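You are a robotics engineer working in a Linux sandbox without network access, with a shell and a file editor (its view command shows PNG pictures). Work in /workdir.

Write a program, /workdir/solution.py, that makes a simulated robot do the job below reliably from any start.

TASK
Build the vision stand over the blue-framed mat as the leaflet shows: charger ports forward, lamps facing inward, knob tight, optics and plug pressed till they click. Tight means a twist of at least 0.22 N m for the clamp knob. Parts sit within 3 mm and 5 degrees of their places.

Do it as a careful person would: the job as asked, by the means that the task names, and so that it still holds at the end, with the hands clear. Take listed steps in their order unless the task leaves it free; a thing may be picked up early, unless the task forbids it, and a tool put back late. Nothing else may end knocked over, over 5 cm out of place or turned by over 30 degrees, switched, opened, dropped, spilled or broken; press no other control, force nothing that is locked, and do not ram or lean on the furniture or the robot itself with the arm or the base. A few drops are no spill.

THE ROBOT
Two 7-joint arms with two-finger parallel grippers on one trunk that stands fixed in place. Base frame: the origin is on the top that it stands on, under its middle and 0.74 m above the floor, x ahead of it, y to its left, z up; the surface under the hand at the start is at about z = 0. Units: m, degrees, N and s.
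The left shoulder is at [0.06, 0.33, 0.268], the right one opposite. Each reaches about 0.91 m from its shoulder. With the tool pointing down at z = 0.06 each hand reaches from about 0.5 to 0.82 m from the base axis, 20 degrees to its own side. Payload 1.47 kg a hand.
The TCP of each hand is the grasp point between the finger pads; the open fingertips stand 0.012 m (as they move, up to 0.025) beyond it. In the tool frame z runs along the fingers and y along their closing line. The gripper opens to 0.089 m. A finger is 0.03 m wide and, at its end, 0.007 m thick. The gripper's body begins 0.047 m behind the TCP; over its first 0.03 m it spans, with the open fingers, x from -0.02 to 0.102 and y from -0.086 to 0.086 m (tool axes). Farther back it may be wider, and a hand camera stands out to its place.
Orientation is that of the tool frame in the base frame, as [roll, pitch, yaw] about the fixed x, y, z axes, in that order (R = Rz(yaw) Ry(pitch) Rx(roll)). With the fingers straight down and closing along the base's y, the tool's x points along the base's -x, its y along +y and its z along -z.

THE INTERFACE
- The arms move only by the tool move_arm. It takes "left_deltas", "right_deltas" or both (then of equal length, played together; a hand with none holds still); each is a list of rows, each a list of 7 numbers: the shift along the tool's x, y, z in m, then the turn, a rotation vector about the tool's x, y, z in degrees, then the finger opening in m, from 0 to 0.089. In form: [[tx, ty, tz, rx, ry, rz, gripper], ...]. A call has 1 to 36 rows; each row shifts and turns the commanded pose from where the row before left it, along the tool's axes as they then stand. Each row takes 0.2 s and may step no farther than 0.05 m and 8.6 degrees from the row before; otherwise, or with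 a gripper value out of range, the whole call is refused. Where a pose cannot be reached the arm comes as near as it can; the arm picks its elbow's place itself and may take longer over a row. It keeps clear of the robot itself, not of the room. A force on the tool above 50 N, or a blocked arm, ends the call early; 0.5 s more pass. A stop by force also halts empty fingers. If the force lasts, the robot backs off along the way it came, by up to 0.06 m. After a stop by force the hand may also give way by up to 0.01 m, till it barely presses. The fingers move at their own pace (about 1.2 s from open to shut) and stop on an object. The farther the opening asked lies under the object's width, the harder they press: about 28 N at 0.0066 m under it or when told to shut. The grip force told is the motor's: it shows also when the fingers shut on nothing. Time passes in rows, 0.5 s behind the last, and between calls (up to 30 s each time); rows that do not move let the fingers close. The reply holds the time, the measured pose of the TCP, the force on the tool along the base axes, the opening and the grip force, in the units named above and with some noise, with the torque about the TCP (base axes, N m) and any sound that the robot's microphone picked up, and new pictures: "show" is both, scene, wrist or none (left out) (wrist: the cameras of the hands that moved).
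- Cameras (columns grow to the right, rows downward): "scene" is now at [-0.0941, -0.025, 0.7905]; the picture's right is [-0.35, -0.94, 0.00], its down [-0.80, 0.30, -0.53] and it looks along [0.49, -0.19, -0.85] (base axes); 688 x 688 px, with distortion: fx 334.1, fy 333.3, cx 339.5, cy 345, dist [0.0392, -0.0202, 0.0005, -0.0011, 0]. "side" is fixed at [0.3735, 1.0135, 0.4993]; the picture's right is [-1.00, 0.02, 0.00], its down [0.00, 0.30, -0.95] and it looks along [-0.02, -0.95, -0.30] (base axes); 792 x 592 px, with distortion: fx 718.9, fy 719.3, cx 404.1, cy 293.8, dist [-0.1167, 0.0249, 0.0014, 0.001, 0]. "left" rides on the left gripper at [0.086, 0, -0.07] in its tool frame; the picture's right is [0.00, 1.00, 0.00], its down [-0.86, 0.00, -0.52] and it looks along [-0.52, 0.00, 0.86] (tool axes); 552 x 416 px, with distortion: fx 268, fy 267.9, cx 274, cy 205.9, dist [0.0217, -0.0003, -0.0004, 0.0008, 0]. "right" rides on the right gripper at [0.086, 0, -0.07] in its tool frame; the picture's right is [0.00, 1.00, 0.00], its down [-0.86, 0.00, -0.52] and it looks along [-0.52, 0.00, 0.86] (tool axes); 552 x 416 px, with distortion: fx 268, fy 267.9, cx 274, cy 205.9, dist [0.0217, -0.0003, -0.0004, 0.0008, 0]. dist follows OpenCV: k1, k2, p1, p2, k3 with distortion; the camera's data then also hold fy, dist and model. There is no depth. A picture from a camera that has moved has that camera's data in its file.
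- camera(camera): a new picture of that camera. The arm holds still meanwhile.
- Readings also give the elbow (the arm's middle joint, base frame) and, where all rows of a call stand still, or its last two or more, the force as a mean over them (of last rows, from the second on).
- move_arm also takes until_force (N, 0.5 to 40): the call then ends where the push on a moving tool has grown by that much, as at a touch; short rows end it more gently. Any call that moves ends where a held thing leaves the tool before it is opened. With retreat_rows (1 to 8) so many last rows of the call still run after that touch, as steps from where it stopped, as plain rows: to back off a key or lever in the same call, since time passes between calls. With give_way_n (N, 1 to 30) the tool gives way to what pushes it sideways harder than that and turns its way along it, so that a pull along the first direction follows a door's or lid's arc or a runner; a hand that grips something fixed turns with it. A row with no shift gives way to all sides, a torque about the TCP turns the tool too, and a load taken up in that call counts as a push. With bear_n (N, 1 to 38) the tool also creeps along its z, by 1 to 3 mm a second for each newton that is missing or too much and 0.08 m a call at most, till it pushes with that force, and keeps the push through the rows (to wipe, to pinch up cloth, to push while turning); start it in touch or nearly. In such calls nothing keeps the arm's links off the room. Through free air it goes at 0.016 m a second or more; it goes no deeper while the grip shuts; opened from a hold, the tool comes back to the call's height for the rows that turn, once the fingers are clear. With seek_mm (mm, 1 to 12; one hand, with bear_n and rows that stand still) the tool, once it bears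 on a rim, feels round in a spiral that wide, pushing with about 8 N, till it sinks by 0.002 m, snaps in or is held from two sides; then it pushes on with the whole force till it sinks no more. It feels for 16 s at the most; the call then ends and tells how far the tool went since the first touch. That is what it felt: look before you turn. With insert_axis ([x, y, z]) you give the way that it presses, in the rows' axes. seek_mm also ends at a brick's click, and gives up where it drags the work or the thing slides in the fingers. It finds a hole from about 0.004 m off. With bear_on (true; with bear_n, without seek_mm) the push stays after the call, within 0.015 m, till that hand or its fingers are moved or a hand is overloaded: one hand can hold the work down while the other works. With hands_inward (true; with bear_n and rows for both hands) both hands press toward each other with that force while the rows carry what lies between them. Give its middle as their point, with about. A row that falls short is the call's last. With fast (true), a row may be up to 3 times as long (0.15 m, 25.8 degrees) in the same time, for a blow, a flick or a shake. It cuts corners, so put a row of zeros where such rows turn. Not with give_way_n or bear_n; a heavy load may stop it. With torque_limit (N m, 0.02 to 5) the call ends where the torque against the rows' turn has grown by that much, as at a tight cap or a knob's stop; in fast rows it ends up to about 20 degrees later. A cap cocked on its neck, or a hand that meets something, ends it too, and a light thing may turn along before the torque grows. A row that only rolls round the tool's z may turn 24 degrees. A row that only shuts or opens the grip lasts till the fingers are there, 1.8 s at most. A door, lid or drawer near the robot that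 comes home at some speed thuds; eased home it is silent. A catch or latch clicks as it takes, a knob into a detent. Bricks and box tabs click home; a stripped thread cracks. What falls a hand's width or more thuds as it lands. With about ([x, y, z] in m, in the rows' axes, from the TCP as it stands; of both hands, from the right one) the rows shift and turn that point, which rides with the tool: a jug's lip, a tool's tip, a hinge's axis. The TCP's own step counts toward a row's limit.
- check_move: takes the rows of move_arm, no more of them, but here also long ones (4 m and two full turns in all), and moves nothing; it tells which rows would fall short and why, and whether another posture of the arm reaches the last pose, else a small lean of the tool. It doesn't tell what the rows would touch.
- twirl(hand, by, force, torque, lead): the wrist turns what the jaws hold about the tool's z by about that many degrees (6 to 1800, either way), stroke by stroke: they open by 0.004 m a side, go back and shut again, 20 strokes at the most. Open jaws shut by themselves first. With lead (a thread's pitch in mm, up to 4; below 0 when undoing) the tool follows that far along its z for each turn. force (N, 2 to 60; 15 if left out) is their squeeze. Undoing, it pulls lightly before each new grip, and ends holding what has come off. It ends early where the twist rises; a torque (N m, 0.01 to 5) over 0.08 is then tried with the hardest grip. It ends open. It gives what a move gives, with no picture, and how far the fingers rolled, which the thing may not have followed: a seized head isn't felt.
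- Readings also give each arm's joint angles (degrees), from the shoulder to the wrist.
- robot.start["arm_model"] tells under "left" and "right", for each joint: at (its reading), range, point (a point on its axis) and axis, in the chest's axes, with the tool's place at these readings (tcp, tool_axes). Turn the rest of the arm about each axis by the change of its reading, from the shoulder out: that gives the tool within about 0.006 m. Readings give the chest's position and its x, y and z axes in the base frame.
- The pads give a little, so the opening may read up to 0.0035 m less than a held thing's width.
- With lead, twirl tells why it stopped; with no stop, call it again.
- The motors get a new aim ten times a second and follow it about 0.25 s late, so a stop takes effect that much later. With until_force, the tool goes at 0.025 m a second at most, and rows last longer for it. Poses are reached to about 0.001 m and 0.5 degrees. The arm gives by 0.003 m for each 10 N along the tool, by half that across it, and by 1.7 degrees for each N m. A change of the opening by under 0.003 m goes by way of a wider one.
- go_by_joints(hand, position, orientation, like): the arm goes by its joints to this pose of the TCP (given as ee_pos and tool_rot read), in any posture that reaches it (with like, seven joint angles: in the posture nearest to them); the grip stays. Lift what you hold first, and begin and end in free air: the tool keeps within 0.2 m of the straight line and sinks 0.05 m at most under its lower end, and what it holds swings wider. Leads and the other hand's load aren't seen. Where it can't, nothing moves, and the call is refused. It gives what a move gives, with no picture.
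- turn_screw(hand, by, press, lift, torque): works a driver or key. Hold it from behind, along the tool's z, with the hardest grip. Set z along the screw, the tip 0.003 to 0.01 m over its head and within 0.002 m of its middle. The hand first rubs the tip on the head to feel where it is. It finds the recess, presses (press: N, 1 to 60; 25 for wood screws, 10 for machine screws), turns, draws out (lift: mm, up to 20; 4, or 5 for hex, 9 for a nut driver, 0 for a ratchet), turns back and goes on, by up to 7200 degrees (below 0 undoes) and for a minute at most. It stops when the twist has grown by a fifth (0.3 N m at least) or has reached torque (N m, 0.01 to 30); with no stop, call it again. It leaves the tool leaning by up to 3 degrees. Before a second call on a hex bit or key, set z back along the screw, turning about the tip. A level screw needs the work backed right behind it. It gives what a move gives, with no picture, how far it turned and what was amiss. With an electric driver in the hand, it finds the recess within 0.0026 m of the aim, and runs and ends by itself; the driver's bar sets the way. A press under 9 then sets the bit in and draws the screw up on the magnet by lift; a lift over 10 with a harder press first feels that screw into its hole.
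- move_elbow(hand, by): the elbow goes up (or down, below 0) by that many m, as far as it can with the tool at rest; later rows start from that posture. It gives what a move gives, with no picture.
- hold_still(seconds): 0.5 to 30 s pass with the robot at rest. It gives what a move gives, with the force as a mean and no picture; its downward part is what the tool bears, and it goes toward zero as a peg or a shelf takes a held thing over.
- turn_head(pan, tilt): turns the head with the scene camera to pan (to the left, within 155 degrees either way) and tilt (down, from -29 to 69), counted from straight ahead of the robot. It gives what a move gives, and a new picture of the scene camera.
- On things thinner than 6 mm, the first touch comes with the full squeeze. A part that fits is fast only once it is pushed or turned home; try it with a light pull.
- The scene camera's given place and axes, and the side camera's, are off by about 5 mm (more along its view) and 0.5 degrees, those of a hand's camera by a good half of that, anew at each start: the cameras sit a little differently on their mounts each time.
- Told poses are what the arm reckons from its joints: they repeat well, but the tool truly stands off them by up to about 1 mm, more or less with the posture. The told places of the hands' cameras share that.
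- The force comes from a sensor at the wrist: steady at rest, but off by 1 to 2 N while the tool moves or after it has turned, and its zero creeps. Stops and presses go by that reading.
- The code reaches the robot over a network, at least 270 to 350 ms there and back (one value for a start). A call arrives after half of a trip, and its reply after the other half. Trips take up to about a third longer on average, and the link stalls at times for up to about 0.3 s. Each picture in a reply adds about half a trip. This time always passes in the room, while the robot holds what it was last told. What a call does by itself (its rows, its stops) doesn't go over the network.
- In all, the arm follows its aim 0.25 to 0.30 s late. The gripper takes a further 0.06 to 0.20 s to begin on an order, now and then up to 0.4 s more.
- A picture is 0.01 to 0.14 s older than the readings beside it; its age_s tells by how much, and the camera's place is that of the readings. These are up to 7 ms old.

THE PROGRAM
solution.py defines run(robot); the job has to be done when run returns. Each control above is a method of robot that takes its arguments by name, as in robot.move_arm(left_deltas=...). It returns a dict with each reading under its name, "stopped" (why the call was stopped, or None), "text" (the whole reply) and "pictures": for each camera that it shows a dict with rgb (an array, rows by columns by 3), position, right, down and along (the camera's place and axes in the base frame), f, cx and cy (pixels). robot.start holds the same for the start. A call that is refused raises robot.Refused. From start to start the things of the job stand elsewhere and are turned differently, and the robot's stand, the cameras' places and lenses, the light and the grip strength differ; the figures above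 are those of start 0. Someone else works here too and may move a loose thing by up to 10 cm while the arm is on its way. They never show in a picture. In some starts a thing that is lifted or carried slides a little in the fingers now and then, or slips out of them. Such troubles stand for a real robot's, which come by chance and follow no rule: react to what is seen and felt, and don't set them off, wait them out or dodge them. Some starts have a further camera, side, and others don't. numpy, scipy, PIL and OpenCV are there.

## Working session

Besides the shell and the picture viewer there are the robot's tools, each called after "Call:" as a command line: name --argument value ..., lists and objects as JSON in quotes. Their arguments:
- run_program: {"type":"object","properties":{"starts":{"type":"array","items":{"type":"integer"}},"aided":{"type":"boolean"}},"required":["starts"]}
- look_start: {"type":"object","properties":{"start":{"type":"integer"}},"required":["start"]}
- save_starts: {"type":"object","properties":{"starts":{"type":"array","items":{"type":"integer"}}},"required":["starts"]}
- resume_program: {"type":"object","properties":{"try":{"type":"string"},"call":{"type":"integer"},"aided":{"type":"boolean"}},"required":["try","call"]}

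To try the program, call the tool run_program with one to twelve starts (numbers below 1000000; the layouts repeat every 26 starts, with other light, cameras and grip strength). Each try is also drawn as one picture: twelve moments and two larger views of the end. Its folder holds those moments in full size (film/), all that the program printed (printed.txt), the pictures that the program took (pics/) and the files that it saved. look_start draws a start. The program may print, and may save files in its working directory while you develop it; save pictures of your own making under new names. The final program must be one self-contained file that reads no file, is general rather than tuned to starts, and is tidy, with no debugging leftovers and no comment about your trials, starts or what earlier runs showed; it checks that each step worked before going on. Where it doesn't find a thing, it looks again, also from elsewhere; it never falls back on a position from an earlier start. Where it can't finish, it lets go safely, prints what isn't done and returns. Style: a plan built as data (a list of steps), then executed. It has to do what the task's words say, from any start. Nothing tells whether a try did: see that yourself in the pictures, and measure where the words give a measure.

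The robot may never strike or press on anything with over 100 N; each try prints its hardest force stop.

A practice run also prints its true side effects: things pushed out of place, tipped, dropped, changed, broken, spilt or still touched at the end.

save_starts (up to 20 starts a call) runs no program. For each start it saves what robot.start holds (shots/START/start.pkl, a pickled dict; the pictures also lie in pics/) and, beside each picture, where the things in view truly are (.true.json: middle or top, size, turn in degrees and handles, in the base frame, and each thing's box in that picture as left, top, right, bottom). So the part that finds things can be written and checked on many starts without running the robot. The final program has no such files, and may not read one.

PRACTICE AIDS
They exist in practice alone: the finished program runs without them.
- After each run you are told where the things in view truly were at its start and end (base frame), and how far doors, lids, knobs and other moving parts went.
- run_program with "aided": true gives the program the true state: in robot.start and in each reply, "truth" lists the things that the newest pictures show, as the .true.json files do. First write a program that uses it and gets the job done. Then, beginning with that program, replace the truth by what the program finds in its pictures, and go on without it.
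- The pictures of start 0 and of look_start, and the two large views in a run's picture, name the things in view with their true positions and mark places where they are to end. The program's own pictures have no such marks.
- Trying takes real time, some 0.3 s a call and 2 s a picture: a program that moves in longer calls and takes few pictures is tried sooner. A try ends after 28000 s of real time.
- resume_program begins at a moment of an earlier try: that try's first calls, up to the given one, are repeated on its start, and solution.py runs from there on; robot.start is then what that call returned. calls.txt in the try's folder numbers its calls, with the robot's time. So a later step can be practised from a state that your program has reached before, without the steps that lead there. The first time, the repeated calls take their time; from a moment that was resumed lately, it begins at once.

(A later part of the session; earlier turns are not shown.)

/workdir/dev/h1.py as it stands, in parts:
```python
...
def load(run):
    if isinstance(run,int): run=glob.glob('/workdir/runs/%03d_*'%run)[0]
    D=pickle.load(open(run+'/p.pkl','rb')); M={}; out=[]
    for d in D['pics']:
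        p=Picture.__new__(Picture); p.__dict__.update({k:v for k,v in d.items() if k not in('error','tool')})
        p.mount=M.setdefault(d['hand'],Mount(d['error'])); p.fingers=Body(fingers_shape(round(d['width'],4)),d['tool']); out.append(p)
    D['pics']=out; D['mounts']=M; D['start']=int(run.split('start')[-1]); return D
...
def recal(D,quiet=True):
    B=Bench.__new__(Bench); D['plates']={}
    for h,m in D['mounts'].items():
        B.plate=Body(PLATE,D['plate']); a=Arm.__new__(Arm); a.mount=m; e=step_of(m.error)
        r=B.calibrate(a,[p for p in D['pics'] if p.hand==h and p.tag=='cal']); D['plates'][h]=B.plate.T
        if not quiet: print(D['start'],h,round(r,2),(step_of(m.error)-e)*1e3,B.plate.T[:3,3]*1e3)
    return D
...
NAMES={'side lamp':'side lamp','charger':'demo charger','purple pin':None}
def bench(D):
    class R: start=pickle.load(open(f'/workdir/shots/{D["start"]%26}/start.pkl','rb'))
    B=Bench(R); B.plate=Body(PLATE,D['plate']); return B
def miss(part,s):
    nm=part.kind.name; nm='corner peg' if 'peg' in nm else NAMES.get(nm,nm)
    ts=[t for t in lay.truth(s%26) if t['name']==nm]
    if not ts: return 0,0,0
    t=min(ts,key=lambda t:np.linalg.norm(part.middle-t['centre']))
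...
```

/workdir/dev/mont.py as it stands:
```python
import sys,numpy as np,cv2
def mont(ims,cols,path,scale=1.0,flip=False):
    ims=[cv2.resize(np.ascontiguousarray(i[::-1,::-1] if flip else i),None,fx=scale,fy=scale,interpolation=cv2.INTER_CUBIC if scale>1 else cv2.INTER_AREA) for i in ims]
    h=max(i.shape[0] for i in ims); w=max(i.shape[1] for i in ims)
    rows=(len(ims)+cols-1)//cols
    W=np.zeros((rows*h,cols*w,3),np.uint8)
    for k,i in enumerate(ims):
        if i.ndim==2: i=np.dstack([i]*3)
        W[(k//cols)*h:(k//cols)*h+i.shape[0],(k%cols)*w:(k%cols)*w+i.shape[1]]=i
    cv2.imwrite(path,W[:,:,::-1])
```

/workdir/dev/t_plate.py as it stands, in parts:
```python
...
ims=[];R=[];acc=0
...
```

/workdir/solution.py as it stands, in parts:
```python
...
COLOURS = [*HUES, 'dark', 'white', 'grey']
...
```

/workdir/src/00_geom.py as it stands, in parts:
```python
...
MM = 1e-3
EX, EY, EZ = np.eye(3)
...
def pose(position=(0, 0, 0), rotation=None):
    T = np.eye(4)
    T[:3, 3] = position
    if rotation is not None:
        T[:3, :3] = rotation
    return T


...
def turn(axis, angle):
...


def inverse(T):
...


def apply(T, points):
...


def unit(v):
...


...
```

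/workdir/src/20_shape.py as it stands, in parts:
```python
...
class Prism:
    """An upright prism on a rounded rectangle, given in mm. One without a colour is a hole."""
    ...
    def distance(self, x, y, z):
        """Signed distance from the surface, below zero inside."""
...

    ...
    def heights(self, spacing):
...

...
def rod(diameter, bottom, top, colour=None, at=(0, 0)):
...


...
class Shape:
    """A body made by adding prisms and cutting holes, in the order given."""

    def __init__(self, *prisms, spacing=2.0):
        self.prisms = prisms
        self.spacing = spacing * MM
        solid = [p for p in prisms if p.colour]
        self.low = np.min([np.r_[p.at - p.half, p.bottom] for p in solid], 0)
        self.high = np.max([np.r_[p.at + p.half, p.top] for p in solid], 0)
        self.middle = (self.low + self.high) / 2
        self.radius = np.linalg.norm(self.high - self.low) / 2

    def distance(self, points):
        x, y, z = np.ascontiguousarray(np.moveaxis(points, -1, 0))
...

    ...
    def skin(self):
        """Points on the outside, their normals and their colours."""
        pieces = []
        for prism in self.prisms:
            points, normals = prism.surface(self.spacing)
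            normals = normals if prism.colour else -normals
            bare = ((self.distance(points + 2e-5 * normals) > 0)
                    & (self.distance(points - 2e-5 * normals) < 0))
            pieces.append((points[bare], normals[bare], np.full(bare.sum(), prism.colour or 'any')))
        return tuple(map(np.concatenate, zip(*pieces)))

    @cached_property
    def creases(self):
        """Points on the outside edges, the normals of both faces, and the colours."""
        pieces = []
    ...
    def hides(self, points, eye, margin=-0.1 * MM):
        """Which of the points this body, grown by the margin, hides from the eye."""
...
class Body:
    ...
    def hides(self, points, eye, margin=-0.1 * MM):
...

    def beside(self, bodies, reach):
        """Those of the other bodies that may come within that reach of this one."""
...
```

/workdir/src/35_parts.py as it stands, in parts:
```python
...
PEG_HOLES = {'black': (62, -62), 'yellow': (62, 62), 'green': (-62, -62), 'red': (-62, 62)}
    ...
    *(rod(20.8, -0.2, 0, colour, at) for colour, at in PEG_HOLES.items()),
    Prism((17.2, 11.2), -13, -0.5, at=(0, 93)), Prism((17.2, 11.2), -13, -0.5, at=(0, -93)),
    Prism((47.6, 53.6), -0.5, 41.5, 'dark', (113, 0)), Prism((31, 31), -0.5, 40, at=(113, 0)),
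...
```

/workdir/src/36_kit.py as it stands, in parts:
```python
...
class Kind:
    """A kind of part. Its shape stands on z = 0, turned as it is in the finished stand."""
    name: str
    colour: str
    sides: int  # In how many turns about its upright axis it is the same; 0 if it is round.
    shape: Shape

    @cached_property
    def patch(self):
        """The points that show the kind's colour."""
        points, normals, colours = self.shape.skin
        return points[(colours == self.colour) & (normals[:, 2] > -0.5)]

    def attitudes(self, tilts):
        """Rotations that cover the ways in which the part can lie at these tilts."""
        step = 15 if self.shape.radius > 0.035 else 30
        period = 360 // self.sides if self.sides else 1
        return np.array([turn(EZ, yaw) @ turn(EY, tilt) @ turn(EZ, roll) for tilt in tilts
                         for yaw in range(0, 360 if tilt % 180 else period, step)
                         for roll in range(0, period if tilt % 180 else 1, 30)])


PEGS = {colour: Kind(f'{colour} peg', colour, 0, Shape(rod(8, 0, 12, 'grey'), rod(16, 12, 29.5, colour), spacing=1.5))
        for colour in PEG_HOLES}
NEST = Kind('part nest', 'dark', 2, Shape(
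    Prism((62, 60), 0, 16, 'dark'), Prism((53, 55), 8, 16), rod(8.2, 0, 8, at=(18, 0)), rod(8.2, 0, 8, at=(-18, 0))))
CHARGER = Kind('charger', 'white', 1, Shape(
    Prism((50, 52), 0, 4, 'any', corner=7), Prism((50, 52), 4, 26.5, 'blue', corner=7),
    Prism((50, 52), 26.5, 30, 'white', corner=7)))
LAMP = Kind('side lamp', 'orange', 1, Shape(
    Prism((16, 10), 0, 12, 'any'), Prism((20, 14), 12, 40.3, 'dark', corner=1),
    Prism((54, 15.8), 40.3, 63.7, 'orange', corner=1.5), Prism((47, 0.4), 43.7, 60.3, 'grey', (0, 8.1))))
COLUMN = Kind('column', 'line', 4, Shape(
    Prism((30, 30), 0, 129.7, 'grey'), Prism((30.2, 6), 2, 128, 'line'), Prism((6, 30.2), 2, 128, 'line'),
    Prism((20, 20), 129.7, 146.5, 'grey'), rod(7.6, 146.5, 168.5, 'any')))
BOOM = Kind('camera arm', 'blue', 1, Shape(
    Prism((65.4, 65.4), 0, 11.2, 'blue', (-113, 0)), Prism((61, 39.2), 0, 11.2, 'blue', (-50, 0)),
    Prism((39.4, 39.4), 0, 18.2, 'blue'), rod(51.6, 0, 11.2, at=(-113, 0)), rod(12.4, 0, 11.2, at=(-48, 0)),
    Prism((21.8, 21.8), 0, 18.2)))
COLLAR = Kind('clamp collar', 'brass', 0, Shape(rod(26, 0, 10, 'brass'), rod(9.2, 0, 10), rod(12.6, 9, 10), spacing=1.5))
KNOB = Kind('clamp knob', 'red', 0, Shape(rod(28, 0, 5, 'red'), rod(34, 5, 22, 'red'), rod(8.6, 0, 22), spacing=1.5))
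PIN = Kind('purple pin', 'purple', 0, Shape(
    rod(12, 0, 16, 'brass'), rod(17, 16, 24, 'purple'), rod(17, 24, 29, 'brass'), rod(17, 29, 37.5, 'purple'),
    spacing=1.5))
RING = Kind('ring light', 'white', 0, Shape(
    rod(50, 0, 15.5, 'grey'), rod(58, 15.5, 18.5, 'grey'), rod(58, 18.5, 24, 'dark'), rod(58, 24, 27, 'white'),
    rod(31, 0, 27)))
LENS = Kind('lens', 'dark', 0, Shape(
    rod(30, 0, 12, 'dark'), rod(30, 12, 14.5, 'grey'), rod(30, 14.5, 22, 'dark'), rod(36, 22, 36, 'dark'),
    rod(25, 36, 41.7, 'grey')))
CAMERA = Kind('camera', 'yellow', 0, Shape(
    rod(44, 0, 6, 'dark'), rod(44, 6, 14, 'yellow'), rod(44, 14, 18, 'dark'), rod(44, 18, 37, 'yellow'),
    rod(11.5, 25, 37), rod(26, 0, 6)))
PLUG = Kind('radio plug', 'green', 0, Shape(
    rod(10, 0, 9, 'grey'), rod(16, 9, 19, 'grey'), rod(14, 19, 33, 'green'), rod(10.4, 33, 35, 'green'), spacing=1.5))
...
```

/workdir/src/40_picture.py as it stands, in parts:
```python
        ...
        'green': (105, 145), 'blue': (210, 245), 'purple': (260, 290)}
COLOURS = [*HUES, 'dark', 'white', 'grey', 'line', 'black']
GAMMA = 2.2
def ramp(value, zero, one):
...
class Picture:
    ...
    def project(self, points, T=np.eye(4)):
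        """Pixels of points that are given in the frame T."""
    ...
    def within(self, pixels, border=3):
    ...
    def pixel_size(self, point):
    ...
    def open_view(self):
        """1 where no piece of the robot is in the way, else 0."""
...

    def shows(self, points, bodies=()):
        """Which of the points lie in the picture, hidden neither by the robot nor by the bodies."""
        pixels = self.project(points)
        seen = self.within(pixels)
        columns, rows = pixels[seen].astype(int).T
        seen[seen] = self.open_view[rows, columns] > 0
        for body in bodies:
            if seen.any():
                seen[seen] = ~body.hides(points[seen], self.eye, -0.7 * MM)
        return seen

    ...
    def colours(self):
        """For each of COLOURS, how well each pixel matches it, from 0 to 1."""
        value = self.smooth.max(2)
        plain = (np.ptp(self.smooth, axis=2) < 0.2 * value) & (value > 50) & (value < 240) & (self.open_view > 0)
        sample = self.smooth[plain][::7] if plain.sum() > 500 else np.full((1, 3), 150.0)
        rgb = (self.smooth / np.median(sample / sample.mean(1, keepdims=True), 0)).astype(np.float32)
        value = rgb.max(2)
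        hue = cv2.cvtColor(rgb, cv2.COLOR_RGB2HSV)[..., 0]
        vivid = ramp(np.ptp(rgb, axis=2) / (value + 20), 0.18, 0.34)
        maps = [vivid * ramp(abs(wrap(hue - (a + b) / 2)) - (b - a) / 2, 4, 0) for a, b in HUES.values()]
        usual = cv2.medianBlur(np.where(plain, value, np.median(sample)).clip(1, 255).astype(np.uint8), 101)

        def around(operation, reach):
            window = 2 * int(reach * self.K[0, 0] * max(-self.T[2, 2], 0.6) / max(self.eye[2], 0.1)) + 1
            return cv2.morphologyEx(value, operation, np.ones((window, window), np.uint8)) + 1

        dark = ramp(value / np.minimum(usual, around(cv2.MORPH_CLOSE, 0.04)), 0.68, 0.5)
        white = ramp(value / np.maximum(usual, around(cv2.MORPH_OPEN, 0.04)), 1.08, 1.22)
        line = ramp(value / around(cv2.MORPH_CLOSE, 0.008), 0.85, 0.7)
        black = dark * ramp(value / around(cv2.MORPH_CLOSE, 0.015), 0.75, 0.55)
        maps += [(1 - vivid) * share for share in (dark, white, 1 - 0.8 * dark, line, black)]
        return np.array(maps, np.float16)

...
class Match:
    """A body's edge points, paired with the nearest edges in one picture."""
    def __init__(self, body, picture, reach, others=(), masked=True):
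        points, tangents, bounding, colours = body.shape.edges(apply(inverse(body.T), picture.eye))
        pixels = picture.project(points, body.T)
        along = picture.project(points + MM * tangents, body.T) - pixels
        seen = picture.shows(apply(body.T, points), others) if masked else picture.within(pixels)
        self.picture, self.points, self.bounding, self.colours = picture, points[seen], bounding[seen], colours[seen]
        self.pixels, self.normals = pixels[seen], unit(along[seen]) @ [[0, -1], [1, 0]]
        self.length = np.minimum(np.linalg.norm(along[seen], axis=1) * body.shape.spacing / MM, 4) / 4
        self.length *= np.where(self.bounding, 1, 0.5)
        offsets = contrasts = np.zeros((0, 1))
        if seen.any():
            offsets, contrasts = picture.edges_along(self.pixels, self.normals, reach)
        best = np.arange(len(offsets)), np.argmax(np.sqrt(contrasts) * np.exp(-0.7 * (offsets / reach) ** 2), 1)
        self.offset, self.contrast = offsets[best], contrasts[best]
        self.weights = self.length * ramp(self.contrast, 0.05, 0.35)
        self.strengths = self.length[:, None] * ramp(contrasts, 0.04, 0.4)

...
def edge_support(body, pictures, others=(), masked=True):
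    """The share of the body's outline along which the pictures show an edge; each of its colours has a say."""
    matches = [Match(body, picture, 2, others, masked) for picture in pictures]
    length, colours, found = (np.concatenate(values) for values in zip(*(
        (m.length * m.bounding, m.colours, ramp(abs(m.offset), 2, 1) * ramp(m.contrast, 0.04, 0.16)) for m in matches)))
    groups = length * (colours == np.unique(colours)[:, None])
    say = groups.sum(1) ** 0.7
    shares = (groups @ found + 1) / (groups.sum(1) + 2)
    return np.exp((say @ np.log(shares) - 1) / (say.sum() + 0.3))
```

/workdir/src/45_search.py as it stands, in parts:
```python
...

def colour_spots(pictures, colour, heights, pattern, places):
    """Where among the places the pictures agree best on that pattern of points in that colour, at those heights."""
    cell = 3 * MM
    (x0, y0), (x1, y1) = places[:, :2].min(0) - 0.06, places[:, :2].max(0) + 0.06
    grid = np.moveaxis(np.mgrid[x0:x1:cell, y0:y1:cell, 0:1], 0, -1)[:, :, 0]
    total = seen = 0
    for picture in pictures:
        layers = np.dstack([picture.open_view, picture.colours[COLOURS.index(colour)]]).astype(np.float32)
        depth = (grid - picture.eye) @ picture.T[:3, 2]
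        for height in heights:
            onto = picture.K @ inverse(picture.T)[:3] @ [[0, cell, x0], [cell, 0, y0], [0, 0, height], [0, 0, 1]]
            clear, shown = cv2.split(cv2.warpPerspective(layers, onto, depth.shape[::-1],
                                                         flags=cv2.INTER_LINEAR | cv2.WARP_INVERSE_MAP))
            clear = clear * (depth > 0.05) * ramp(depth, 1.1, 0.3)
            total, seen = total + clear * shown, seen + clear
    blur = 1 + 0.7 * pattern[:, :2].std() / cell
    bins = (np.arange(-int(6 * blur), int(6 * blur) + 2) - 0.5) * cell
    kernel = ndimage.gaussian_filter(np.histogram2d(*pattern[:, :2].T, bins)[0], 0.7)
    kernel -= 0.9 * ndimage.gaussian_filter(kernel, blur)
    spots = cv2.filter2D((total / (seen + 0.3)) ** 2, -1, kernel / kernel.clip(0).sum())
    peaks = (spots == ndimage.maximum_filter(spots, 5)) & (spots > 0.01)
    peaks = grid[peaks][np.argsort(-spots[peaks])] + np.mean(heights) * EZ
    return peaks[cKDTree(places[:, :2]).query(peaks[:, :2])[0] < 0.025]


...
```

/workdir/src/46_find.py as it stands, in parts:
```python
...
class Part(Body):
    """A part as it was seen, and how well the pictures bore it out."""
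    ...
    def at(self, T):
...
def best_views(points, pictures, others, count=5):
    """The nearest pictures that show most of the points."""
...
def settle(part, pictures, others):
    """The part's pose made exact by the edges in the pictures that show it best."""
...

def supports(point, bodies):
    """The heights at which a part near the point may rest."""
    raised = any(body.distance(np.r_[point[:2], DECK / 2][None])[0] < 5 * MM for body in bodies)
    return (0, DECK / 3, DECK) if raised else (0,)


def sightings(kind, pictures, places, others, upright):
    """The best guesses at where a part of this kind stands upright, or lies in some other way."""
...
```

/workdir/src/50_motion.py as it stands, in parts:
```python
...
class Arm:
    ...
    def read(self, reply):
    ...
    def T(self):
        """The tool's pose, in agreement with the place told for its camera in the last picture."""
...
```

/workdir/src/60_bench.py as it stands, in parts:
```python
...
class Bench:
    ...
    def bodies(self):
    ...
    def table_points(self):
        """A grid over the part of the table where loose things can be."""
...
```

```bash
cd /workdir && export OMP_NUM_THREADS=1 OPENBLAS_NUM_THREADS=1; cat dev/t_cu.py; python3 - <<'E'
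s=open('src/36_kit.py').read()
s=s.replace('''    Prism((50, 52), 26.5, 30, 'white', corner=7)))''','''    Prism((50, 52), 26.5, 30, 'white', corner=7),
    prints=[Prism((6, 30), 29, 31, 'line', (3, 0)), Prism((4, 16), 29, 31, 'line', (-7, 0)),
            *(Prism((2, 8), 6, 21, 'grey', (-25, y)) for y in (-10, 10))]))''')
s=s.replace('''corner=1.5), Prism((47, 0.4), 43.7, 60.3, 'grey', (0, 8.1))))''','''corner=1.5), Prism((47, 0.4), 43.7, 60.3, 'grey', (0, 8.1))))''')
open('src/36_kit.py','w').write(s)
s=open('src/20_shape.py').read()
s=s.replace('''in the order given."""

    def __init__(self, *prisms, spacing=2.0):
        self.prisms = prisms
''','''in the order given. Prints colour what lies in them."""

    def __init__(self, *prisms, prints=(), spacing=2.0):
        self.prisms, self.prints = prisms, prints
''')
s=s.replace('''            pieces.append((points[bare], normals[bare], np.full(bare.sum(), prism.colour or 'any')))
        return tuple(map(np.concatenate, zip(*pieces)))
''','''            pieces.append((points[bare], normals[bare], np.full(bare.sum(), prism.colour or 'any')))
        points, normals, colours = map(np.concatenate, zip(*pieces))
        for prism in self.prints:
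            colours = np.where(prism.distance(*points.T) < 0, prism.colour, colours)
        return points, normals, colours
''')
open('src/20_shape.py','w').write(s)
s=open('src/46_find.py').read()
s=s.replace("def supports(",'''def paint_match(part, pictures, others):
    """How well all that the pictures show of the part has the right colour, from 0 to 1."""
    points, normals, colours = (values[part.shape.skin[2] != 'any'] for values in part.shape.skin)
    points, normals = apply(part.T, points), normals @ part.T[:3, :3].T
    layers = np.array([COLOURS.index(colour) for colour in colours])
    matched = total = 0
    for picture in pictures:
        weights = np.sum(unit(picture.eye - points) * normals, 1) - 0.15
        seen = np.flatnonzero(weights > 0)
        seen = seen[picture.shows(points[seen], others + [part])]
        columns, rows = np.round(picture.project(points[seen])).astype(int).T
        matched += weights[seen] @ picture.colours[layers[seen], rows, columns]
        total += weights[seen].sum()
    return matched / (total + 1)


def oriented(part, pictures, others):
    """The part in that quarter turn about its own axis which suits its edges and its prints best."""
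    if part.kind.sides not in (1, 2):
        return part
    pictures, others = best_views(part.cloud, pictures, others), part.beside(others, 0.12)
    turns = [part]
    if np.ptp((part.shape.high - part.shape.low)[:2]) < 5 * MM:
        turns.append(settle(part.at(part.T @ turn(EZ, 90)), pictures, others))
    options = [(edge_support(turned, pictures, others), turned.at(turned.T @ turn(EZ, half)))
               for turned in turns for half in (0, 180)]
    sc = sorted(edges + 3 * paint_match(turned, pictures, others) for edges, turned in options)
    best = max(options, key=lambda option: option[0] + 3 * paint_match(option[1], pictures, others))[1]
    best.margin = sc[-1] - sc[-1 - part.kind.sides]
    return best


def supports(''')
open('src/46_find.py','w').write(s)
E
cat > dev/t_or.py <<'E'
exec(open('dev/h1.py').read())
for s in (3,8,10,11,16):
    D=recal(load(f'runs/011_start{s}')); B=bench(D); O=B.bodies(); out=[]
    for k in (NEST,CHARGER,LAMP):
        ps=[p for p in D['pics'] if p.tag==NAMES.get(k.name,k.name)]
        for c in {tuple(p.extra['centre']) for p in ps}:
            pp=[p for p in ps if tuple(p.extra['centre'])==c]
            f=sightings(k,pp,np.array([c]),O,True)
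            if not f: out.append(k.name+' none'); continue
            p=max(f,key=lambda p:p.rating); q=oriented(p,pp,O)
            out.append('%s n%d %.2f m%.2f %.1f/%.0f/%.0f'%(k.name[-4:],len(pp),p.rating,q.margin,*miss(q,s)))
    print(s,*out,sep=' | ')
E
python3 dev/t_or.py
```

```text
exec(open('dev/h1.py').read())
DS=[load(r) for r in sorted(glob.glob('runs/011_*'))]
def show(names,n,size=300,cols=6,path='pics/a.png'):
    ims=[]
    for nm in names:
        ps=[(D['start'],i,p) for D in DS for i,p in enumerate(D['pics']) if p.tag==nm]
        ps.sort(key=lambda a:-a[2].T[2,2])
        for k in np.linspace(0,len(ps)-1,n).round().astype(int):
            s,i,p=ps[k]; t=p.extra
            ims.append(label(crop(p,[],size,np.linalg.norm(t['size'])*0.52,0.6,np.array(t['centre']),flip=p.T[2,1]>0),f'{s}/{i} {np.degrees(np.arccos(-p.T[2,2])):.0f}'))
    mont(ims,cols,path)
if __name__=='__main__': show(sys.argv[2:],int(sys.argv[1]))
3 | nest n2 0.26 m0.12 0.3/0/-0 | rger n5 0.50 m0.11 1.0/0/-1 | lamp n3 0.55 m0.42 1.4/0/0 | lamp n2 0.68 m0.89 1.0/0/-1
8 | nest n2 0.65 m0.29 0.9/0/0 | lamp n1 0.00 m0.10 7.7/0/-34 | lamp n3 0.57 m0.14 0.5/0/1
10 | nest n2 0.38 m0.05 12.9/0/-0 | rger n2 0.65 m0.19 1.7/0/-0 | lamp n3 0.81 m0.28 1.0/0/0 | lamp n3 0.70 m0.97 0.8/0/-0
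11 | nest n3 0.62 m0.16 0.7/0/-1 | rger n5 0.49 m0.09 1.6/0/-3 | lamp n3 0.45 m0.72 0.5/0/-1 | lamp n3 0.35 m0.33 1.0/0/-1
16 | rger n5 0.50 m0.11 1.7/0/1 | lamp n3 0.44 m0.54 1.4/0/0 | lamp n2 0.66 m0.89 2.2/0/-1
```

```bash
cd /workdir && python3 - <<'E'
s=open('src/36_kit.py').read()
s=s.replace("    shape: Shape\n","    handle: Prism  # Where the pads may bear on it.\n    shape: Shape\n",1)
s=s.replace('''PEGS = {colour: Kind(f'{colour} peg', colour, 0, Shape(rod(8, 0, 12, 'grey'), rod(16, 12, 29.5, colour), spacing=1.5))
        for colour in PEG_HOLES}''','''PEGS = {colour: Kind(f'{colour} peg', colour, 0, rod(16, 12, 29.5), Shape(
    rod(8, 0, 12, 'grey'), rod(16, 12, 29.5, colour), spacing=1.5)) for colour in PEG_HOLES}''')
for a,h in (("'part nest', 'dark', 2,","Prism((62, 60), 0, 16)"),("'charger', 'white', 1,","Prism((50, 52), 4, 30, corner=7)"),("'side lamp', 'orange', 1,","Prism((54, 16), 40.3, 63.7, corner=1.5)"),
  ("'column', 'line', 4,","Prism((30, 30), 100, 129.7)"),("'camera arm', 'blue', 1,","Prism((40, 39.4), 0, 11.2, at=(-40, 0))"),("'clamp collar', 'brass', 0,","rod(26, 0, 10)"),
  ("'clamp knob', 'red', 0,","rod(34, 5, 22)"),("'purple pin', 'purple', 0,","rod(17, 16, 37.5)"),("'ring light', 'white', 0,","rod(58, 15.5, 27)"),("'lens', 'dark', 0,","rod(36, 22, 36)"),
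  ("'camera', 'yellow', 0,","rod(44, 6, 37)"),("'radio plug', 'green', 0,","rod(14, 19, 33)")):
    assert a in s; s=s.replace(a,a+' '+h+',')
s=s.replace("Shape(rod(26, 0, 10,","Shape(\n    rod(26, 0, 10,").replace("Shape(rod(28, 0, 5,","Shape(\n    rod(28, 0, 5,")
s=s[:s.index("KIT = ")]+'''

# ---------------------------------------------------------------- the plan

@dataclass(eq=False)
class Step:
    """One step of the leaflet: a part goes straight down to its seat on its host."""
    kind: Kind
    host: Kind | None  # None is the base plate.
    seat: tuple  # x, y and z in mm, then the turn in degrees, in the host's frame.
    depth: float  # How many mm above its seat the part can first meet the host.
    finish: str = 'rest'

    def goal(self, host):
        return host.T @ pose(np.array(self.seat[:3]) * MM) @ turn(EZ, self.seat[3])


PLAN = [
    *(Step(PEGS[colour], None, (*hole, -12, 0), 12) for colour, hole in PEG_HOLES.items()),
    Step(NEST, None, (0, 0, 0, 0), 4.5),
    Step(CHARGER, NEST, (0, 0, 8, 0), 8),
    Step(LAMP, None, (0, 93, -12, 180), 12),
    Step(LAMP, None, (0, -93, -12, 0), 12),
    Step(COLUMN, None, (113, 0, 0, 0), 41.5),
    Step(BOOM, COLUMN, (0, 0, 130, 0), 17),
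    Step(COLLAR, COLUMN, (0, 0, 149, 0), 20),
    Step(KNOB, COLUMN, (0, 0, 159, 0), 10, 'screw'),
    Step(PIN, BOOM, (-48, 0, -4, 0), 16),
    Step(RING, BOOM, (-113, 0, -3.5, 0), 15.5, 'click'),
    Step(LENS, RING, (0, 0, 5, 0), 22, 'click'),
    Step(CAMERA, LENS, (0, 0, 36, 0), 6, 'click'),
    Step(PLUG, CAMERA, (0, 0, 28, 0), 9, 'click'),
]
KIT = [step.kind for step in PLAN]


'''
open('src/36_kit.py','w').write(s)
s=open('src/35_parts.py').read()
s=s.replace("    Prism((17.2, 11.2), -13, -0.5, at=(0, 93))","    *(rod(9, -13, 0, at=at) for at in PEG_HOLES.values()),\n    Prism((17.2, 11.2), -13, -0.5, at=(0, 93))")
open('src/35_parts.py','w').write(s)

s=open('src/40_picture.py').read()
s=s.replace("'line', 'black']","'line', 'black', 'thing']").replace("        return np.array(maps, np.float16)","        return np.array(maps + [np.maximum(vivid, black)], np.float16)")
s=s.replace('''    matches = [Match(body, picture, 2, others, masked) for picture in pictures]
    length, colours, found = (np.concatenate(values) for values in zip(*(
        (m.length * m.bounding, m.colours, ramp(abs(m.offset), 2, 1) * ramp(m.contrast, 0.04, 0.16)) for m in matches)))
''','''    pieces = []
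    for picture in pictures:
        match, near = Match(body, picture, 3, others, masked), max(1, 0.8 * MM / picture.pixel_size(body.middle))
        pieces.append((match.length * match.bounding, match.colours,
                       ramp(abs(match.offset), near + 1, near) * ramp(match.contrast, 0.04, 0.16)))
    length, colours, found = map(np.concatenate, zip(*pieces))
''')
s=s.replace('''    def shows(self, points, bodies=()):
        """Which of the points lie in the picture, hidden neither by the robot nor by the bodies."""
        pixels = self.project(points)
        seen = self.within(pixels)
        columns, rows = pixels[seen].astype(int).T
        seen[seen] = self.open_view[rows, columns] > 0
''','''    def shows(self, points, bodies=(), masked=True):
        """Which of the points lie in the picture, hidden neither by the robot nor by the bodies.

        Unless masked, points that lie in front of the fingers count as well.
        """
        pixels = self.project(points)
        seen = self.within(pixels)
        columns, rows = pixels[seen].astype(int).T
        seen[seen] = self.open_view[rows, columns] > 0 if masked else ~self.fingers.hides(points[seen], self.eye, MM)
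''').replace("picture.shows(apply(body.T, points), others) if masked else picture.within(pixels)","picture.shows(apply(body.T, points), others, masked)")
open('src/40_picture.py','w').write(s)

s=open('src/45_search.py').read()
old=s[s.index("def colour_spots"):s.index("    blur = 1 + 0.7")]
new='''def agreement(pictures, colour, heights, places, cell):
    """A grid round the places, and for each of its points the share of the pictures that show the colour there."""
    (x0, y0), (x1, y1) = places[:, :2].min(0) - 0.06, places[:, :2].max(0) + 0.06
    grid = np.moveaxis(np.mgrid[x0:x1:cell, y0:y1:cell, 0:1], 0, -1)[:, :, 0] + np.mean(heights) * EZ
    total = seen = 0
    for picture in pictures:
        layers = np.dstack([picture.open_view, picture.colours[COLOURS.index(colour)]]).astype(np.float32)
        depth = (grid - picture.eye) @ picture.T[:3, 2]
        for height in heights:
            onto = picture.K @ inverse(picture.T)[:3] @ [[0, cell, x0], [cell, 0, y0], [0, 0, height], [0, 0, 1]]
            clear, shown = cv2.split(cv2.warpPerspective(layers, onto, depth.shape[::-1],
                                                         flags=cv2.INTER_LINEAR | cv2.WARP_INVERSE_MAP))
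            clear = clear * (depth > 0.05) * ramp(depth, 1.1, 0.3)
            total, seen = total + clear * shown, seen + clear
    return grid, total / (seen + 0.3)


def among(points, places):
    return cKDTree(places[:, :2]).query(points[:, :2])[0] < 0.025


def find_clutter(pictures, places):
    """Points over the places at which most pictures show a thing of any kind."""
    layers = [agreement(pictures, 'thing', [height], places, 4 * MM) for height in np.arange(4 * MM, 0.05, 5 * MM)]
    points = np.vstack([grid[share > 0.72] for grid, share in layers])
    return points[among(points, places)]


def colour_spots(pictures, colour, heights, pattern, places):
    """Where among the places the pictures agree best on that pattern of points in that colour, at those heights."""
    cell = 3 * MM
    grid, share = agreement(pictures, colour, heights, places, cell)
'''
s=s.replace(old,new).replace("cv2.filter2D((total / (seen + 0.3)) ** 2,","cv2.filter2D(share ** 2,").replace("[np.argsort(-spots[peaks])] + np.mean(heights) * EZ","[np.argsort(-spots[peaks])]").replace("    return peaks[cKDTree(places[:, :2]).query(peaks[:, :2])[0] < 0.025]","    return peaks[among(peaks, places)]")
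open('src/45_search.py','w').write(s)
E
cat dev/t_plate.py; cat > dev/t_cl.py <<'E'
exec(open('dev/h1.py').read())
K={k.name:k for k in KIT}; ims=[]
for s in sys.argv[1:]:
    D=load(f'runs/013_start{s}'); B=bench(D); P=B.table_points(); t0=time.time()
    B.parts=[Part(K[n].shape,T,K[n],r) for n,T,r in pickle.load(open(f'/tmp/found{s}.pkl','rb'))]
    C=find_clutter(D['pics'],P); n=len(C); C=C[np.all([b.distance(C)>7*MM for b in B.bodies()],0)]; print(s,n,len(C),time.time()-t0)
    im=np.full((560,680,3),255,np.uint8)
    def px(p): l=apply(inverse(B.plate.T),p); return np.c_[(0.52-l[:,1])*780,(0.33-l[:,0])*780].astype(int)
    for b in B.bodies():
        for u in px(b.cloud): cv2.circle(im,tuple(u.tolist()),0,(0,150,0) if isinstance(b,Part) else (200,200,200))
    C=C[np.argsort(C[:,2])]
    for u,z in zip(px(C),C[:,2]): cv2.circle(im,tuple(u.tolist()),2,(int(min(z/0.04,1)*255),0,int(255-min(z/0.04,1)*255)),-1)
    ims.append(im)
cv2.imwrite('pics/a.png',np.hstack(ims)[...,::-1])
E
export OMP_NUM_THREADS=1 OPENBLAS_NUM_THREADS=1; python3 dev/t_cl.py 0 5; python3 dev/t_plate.py 2>&1 | tail -30 | cut -c1-100
```

```text
exec(open('dev/h1.py').read())
from lay import truth
ims=[];R=[];acc=0
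for s in range(26):
    d=pickle.load(open(f'shots/{s}/start.pkl','rb')); t=time.time()
    pics=[Picture(d['pictures'][c],Mount()) for c in ('scene','left','right')]
    b=find_plate(pics)
    print(s,b.T[:3,3]*1000,round(heading(b.T[:,0])),stencil_of(PLATE).scores(b.T[None],pics),round(time.time()-t,1),end=' | ' if s%2==0 else '\n')
    R+=[apply(inverse(b.T),t['centre']) for t in truth(s)]
    ims.append(ortho(pics[0],b.T@shift(z=-DECK)@turn(EZ,-90),(-600,450),(-450,450),1.0,0))
R=np.array(R); print(R.min(0),R.max(0))
im=np.percentile(np.array(ims),40,axis=0).astype(np.uint8)
for r in R: cv2.circle(im,(int(600-r[1]*1000),int(450-r[0]*1000)),2,(255,0,255),-1)
for k in range(-400,601,100): cv2.putText(im,str(k),(600-k,890),0,0.4,(255,255,0)); cv2.putText(im,str(k),(0,450-k),0,0.4,(255,255,0))
mont([im],1,'pics/a.png')
0 16130 9548 4.184424877166748
5 19169 12764 4.0514609813690186
0 [ 332.55 -206.02   16.  ] -1 [0.75] 3.5 | 1 [285.78 -56.99  16.  ] -1 [0.77] 1.5
2 [ 331.52 -302.8    16.  ] 0 [0.72] 1.3 | 3 [334.54 -55.31  16.  ] 0 [0.75] 1.2
4 [ 333.15 -206.13   16.  ] 1 [0.71] 1.4 | 5 [334.95 -50.46  16.  ] 0 [0.77] 1.2
6 [ 334.14 -156.13   16.  ] 0 [0.73] 1.3 | 7 [286.38 -54.23  16.  ] 1 [0.71] 1.3
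8 [286.41 -55.74  16.  ] 0 [0.77] 1.4 | 9 [284.54 -51.6   16.  ] 0 [0.78] 1.3
10 [ 334.58 -105.26   16.  ] 0 [0.83] 1.3 | 11 [ 334.31 -104.14   16.  ] 0 [0.71] 1.2
12 [ 333.73 -101.45   16.  ] 0 [0.72] 1.3 | 13 [ 335.89 -156.49   16.  ] 1 [0.74] 1.4
14 [ 334.3  -305.79   16.  ] 0 [0.85] 1.1 | 15 [334.36 -54.73  16.  ] 0 [0.81] 1.2
16 [ 337.14 -305.84   16.  ] 0 [0.71] 1.2 | 17 [ 331.7  -103.71   16.  ] 0 [0.75] 1.3
18 [ 332.49 -312.34   16.  ] 0 [0.74] 1.3 | 19 [288.24 -54.52  16.  ] -1 [0.61] 1.3
20 [ 337.15 -398.95   16.  ] 1 [0.56] 1.3 | 21 [ 331.02 -202.96   16.  ] 0 [0.88] 1.3
22 [ 335.34 -306.94   16.  ] 0 [0.76] 1.4 | 23 [283.01 -59.02  16.  ] 1 [0.56] 1.4
24 [ 330.97 -157.44   16.  ] 0 [0.76] 1.3 | 25 [ 332.47 -103.73   16.  ] 0 [0.78] 1.3
[-0.31 -0.33 -0.01] [0.34 0.35 0.07]
```

View /workdir/pics/a.png

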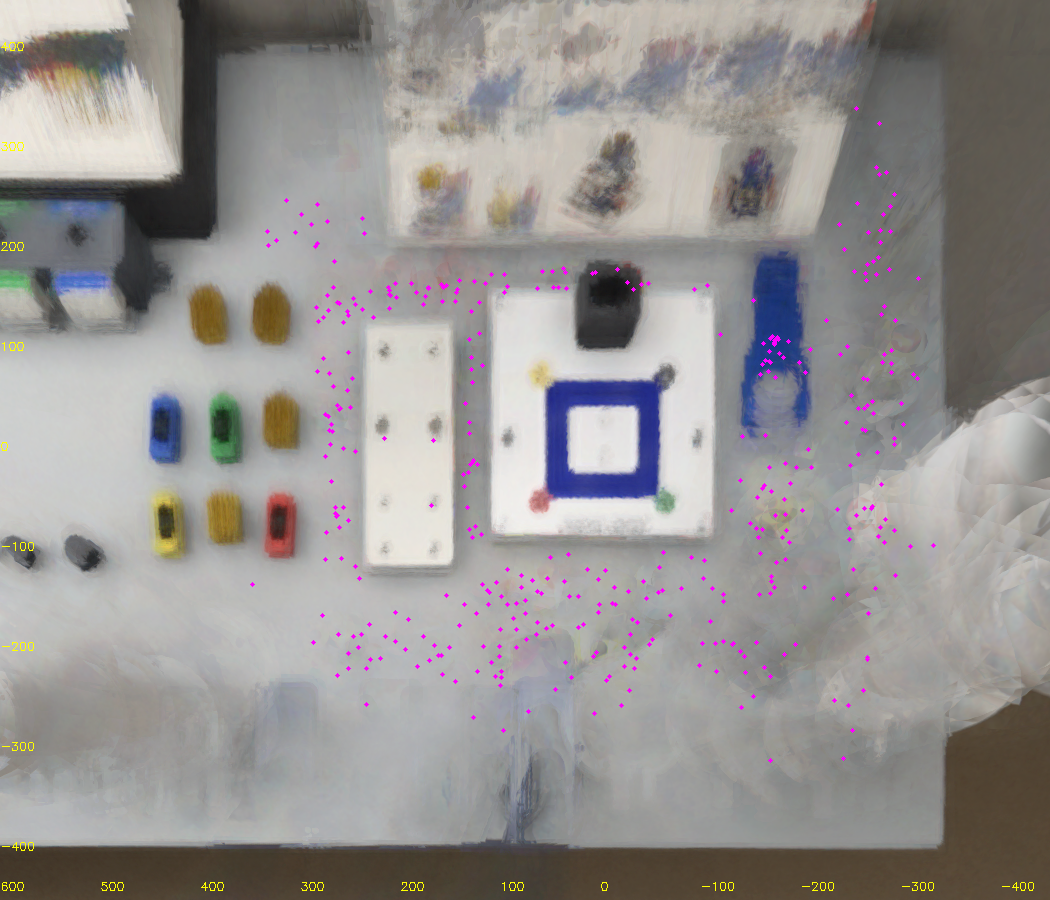

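```bash
cd /workdir && export OMP_NUM_THREADS=1 OPENBLAS_NUM_THREADS=1; python3 dev/t_cl.py 0 5
```

```text
0 16130 9548 3.658782958984375
5 19169 12764 3.5245494842529297
```

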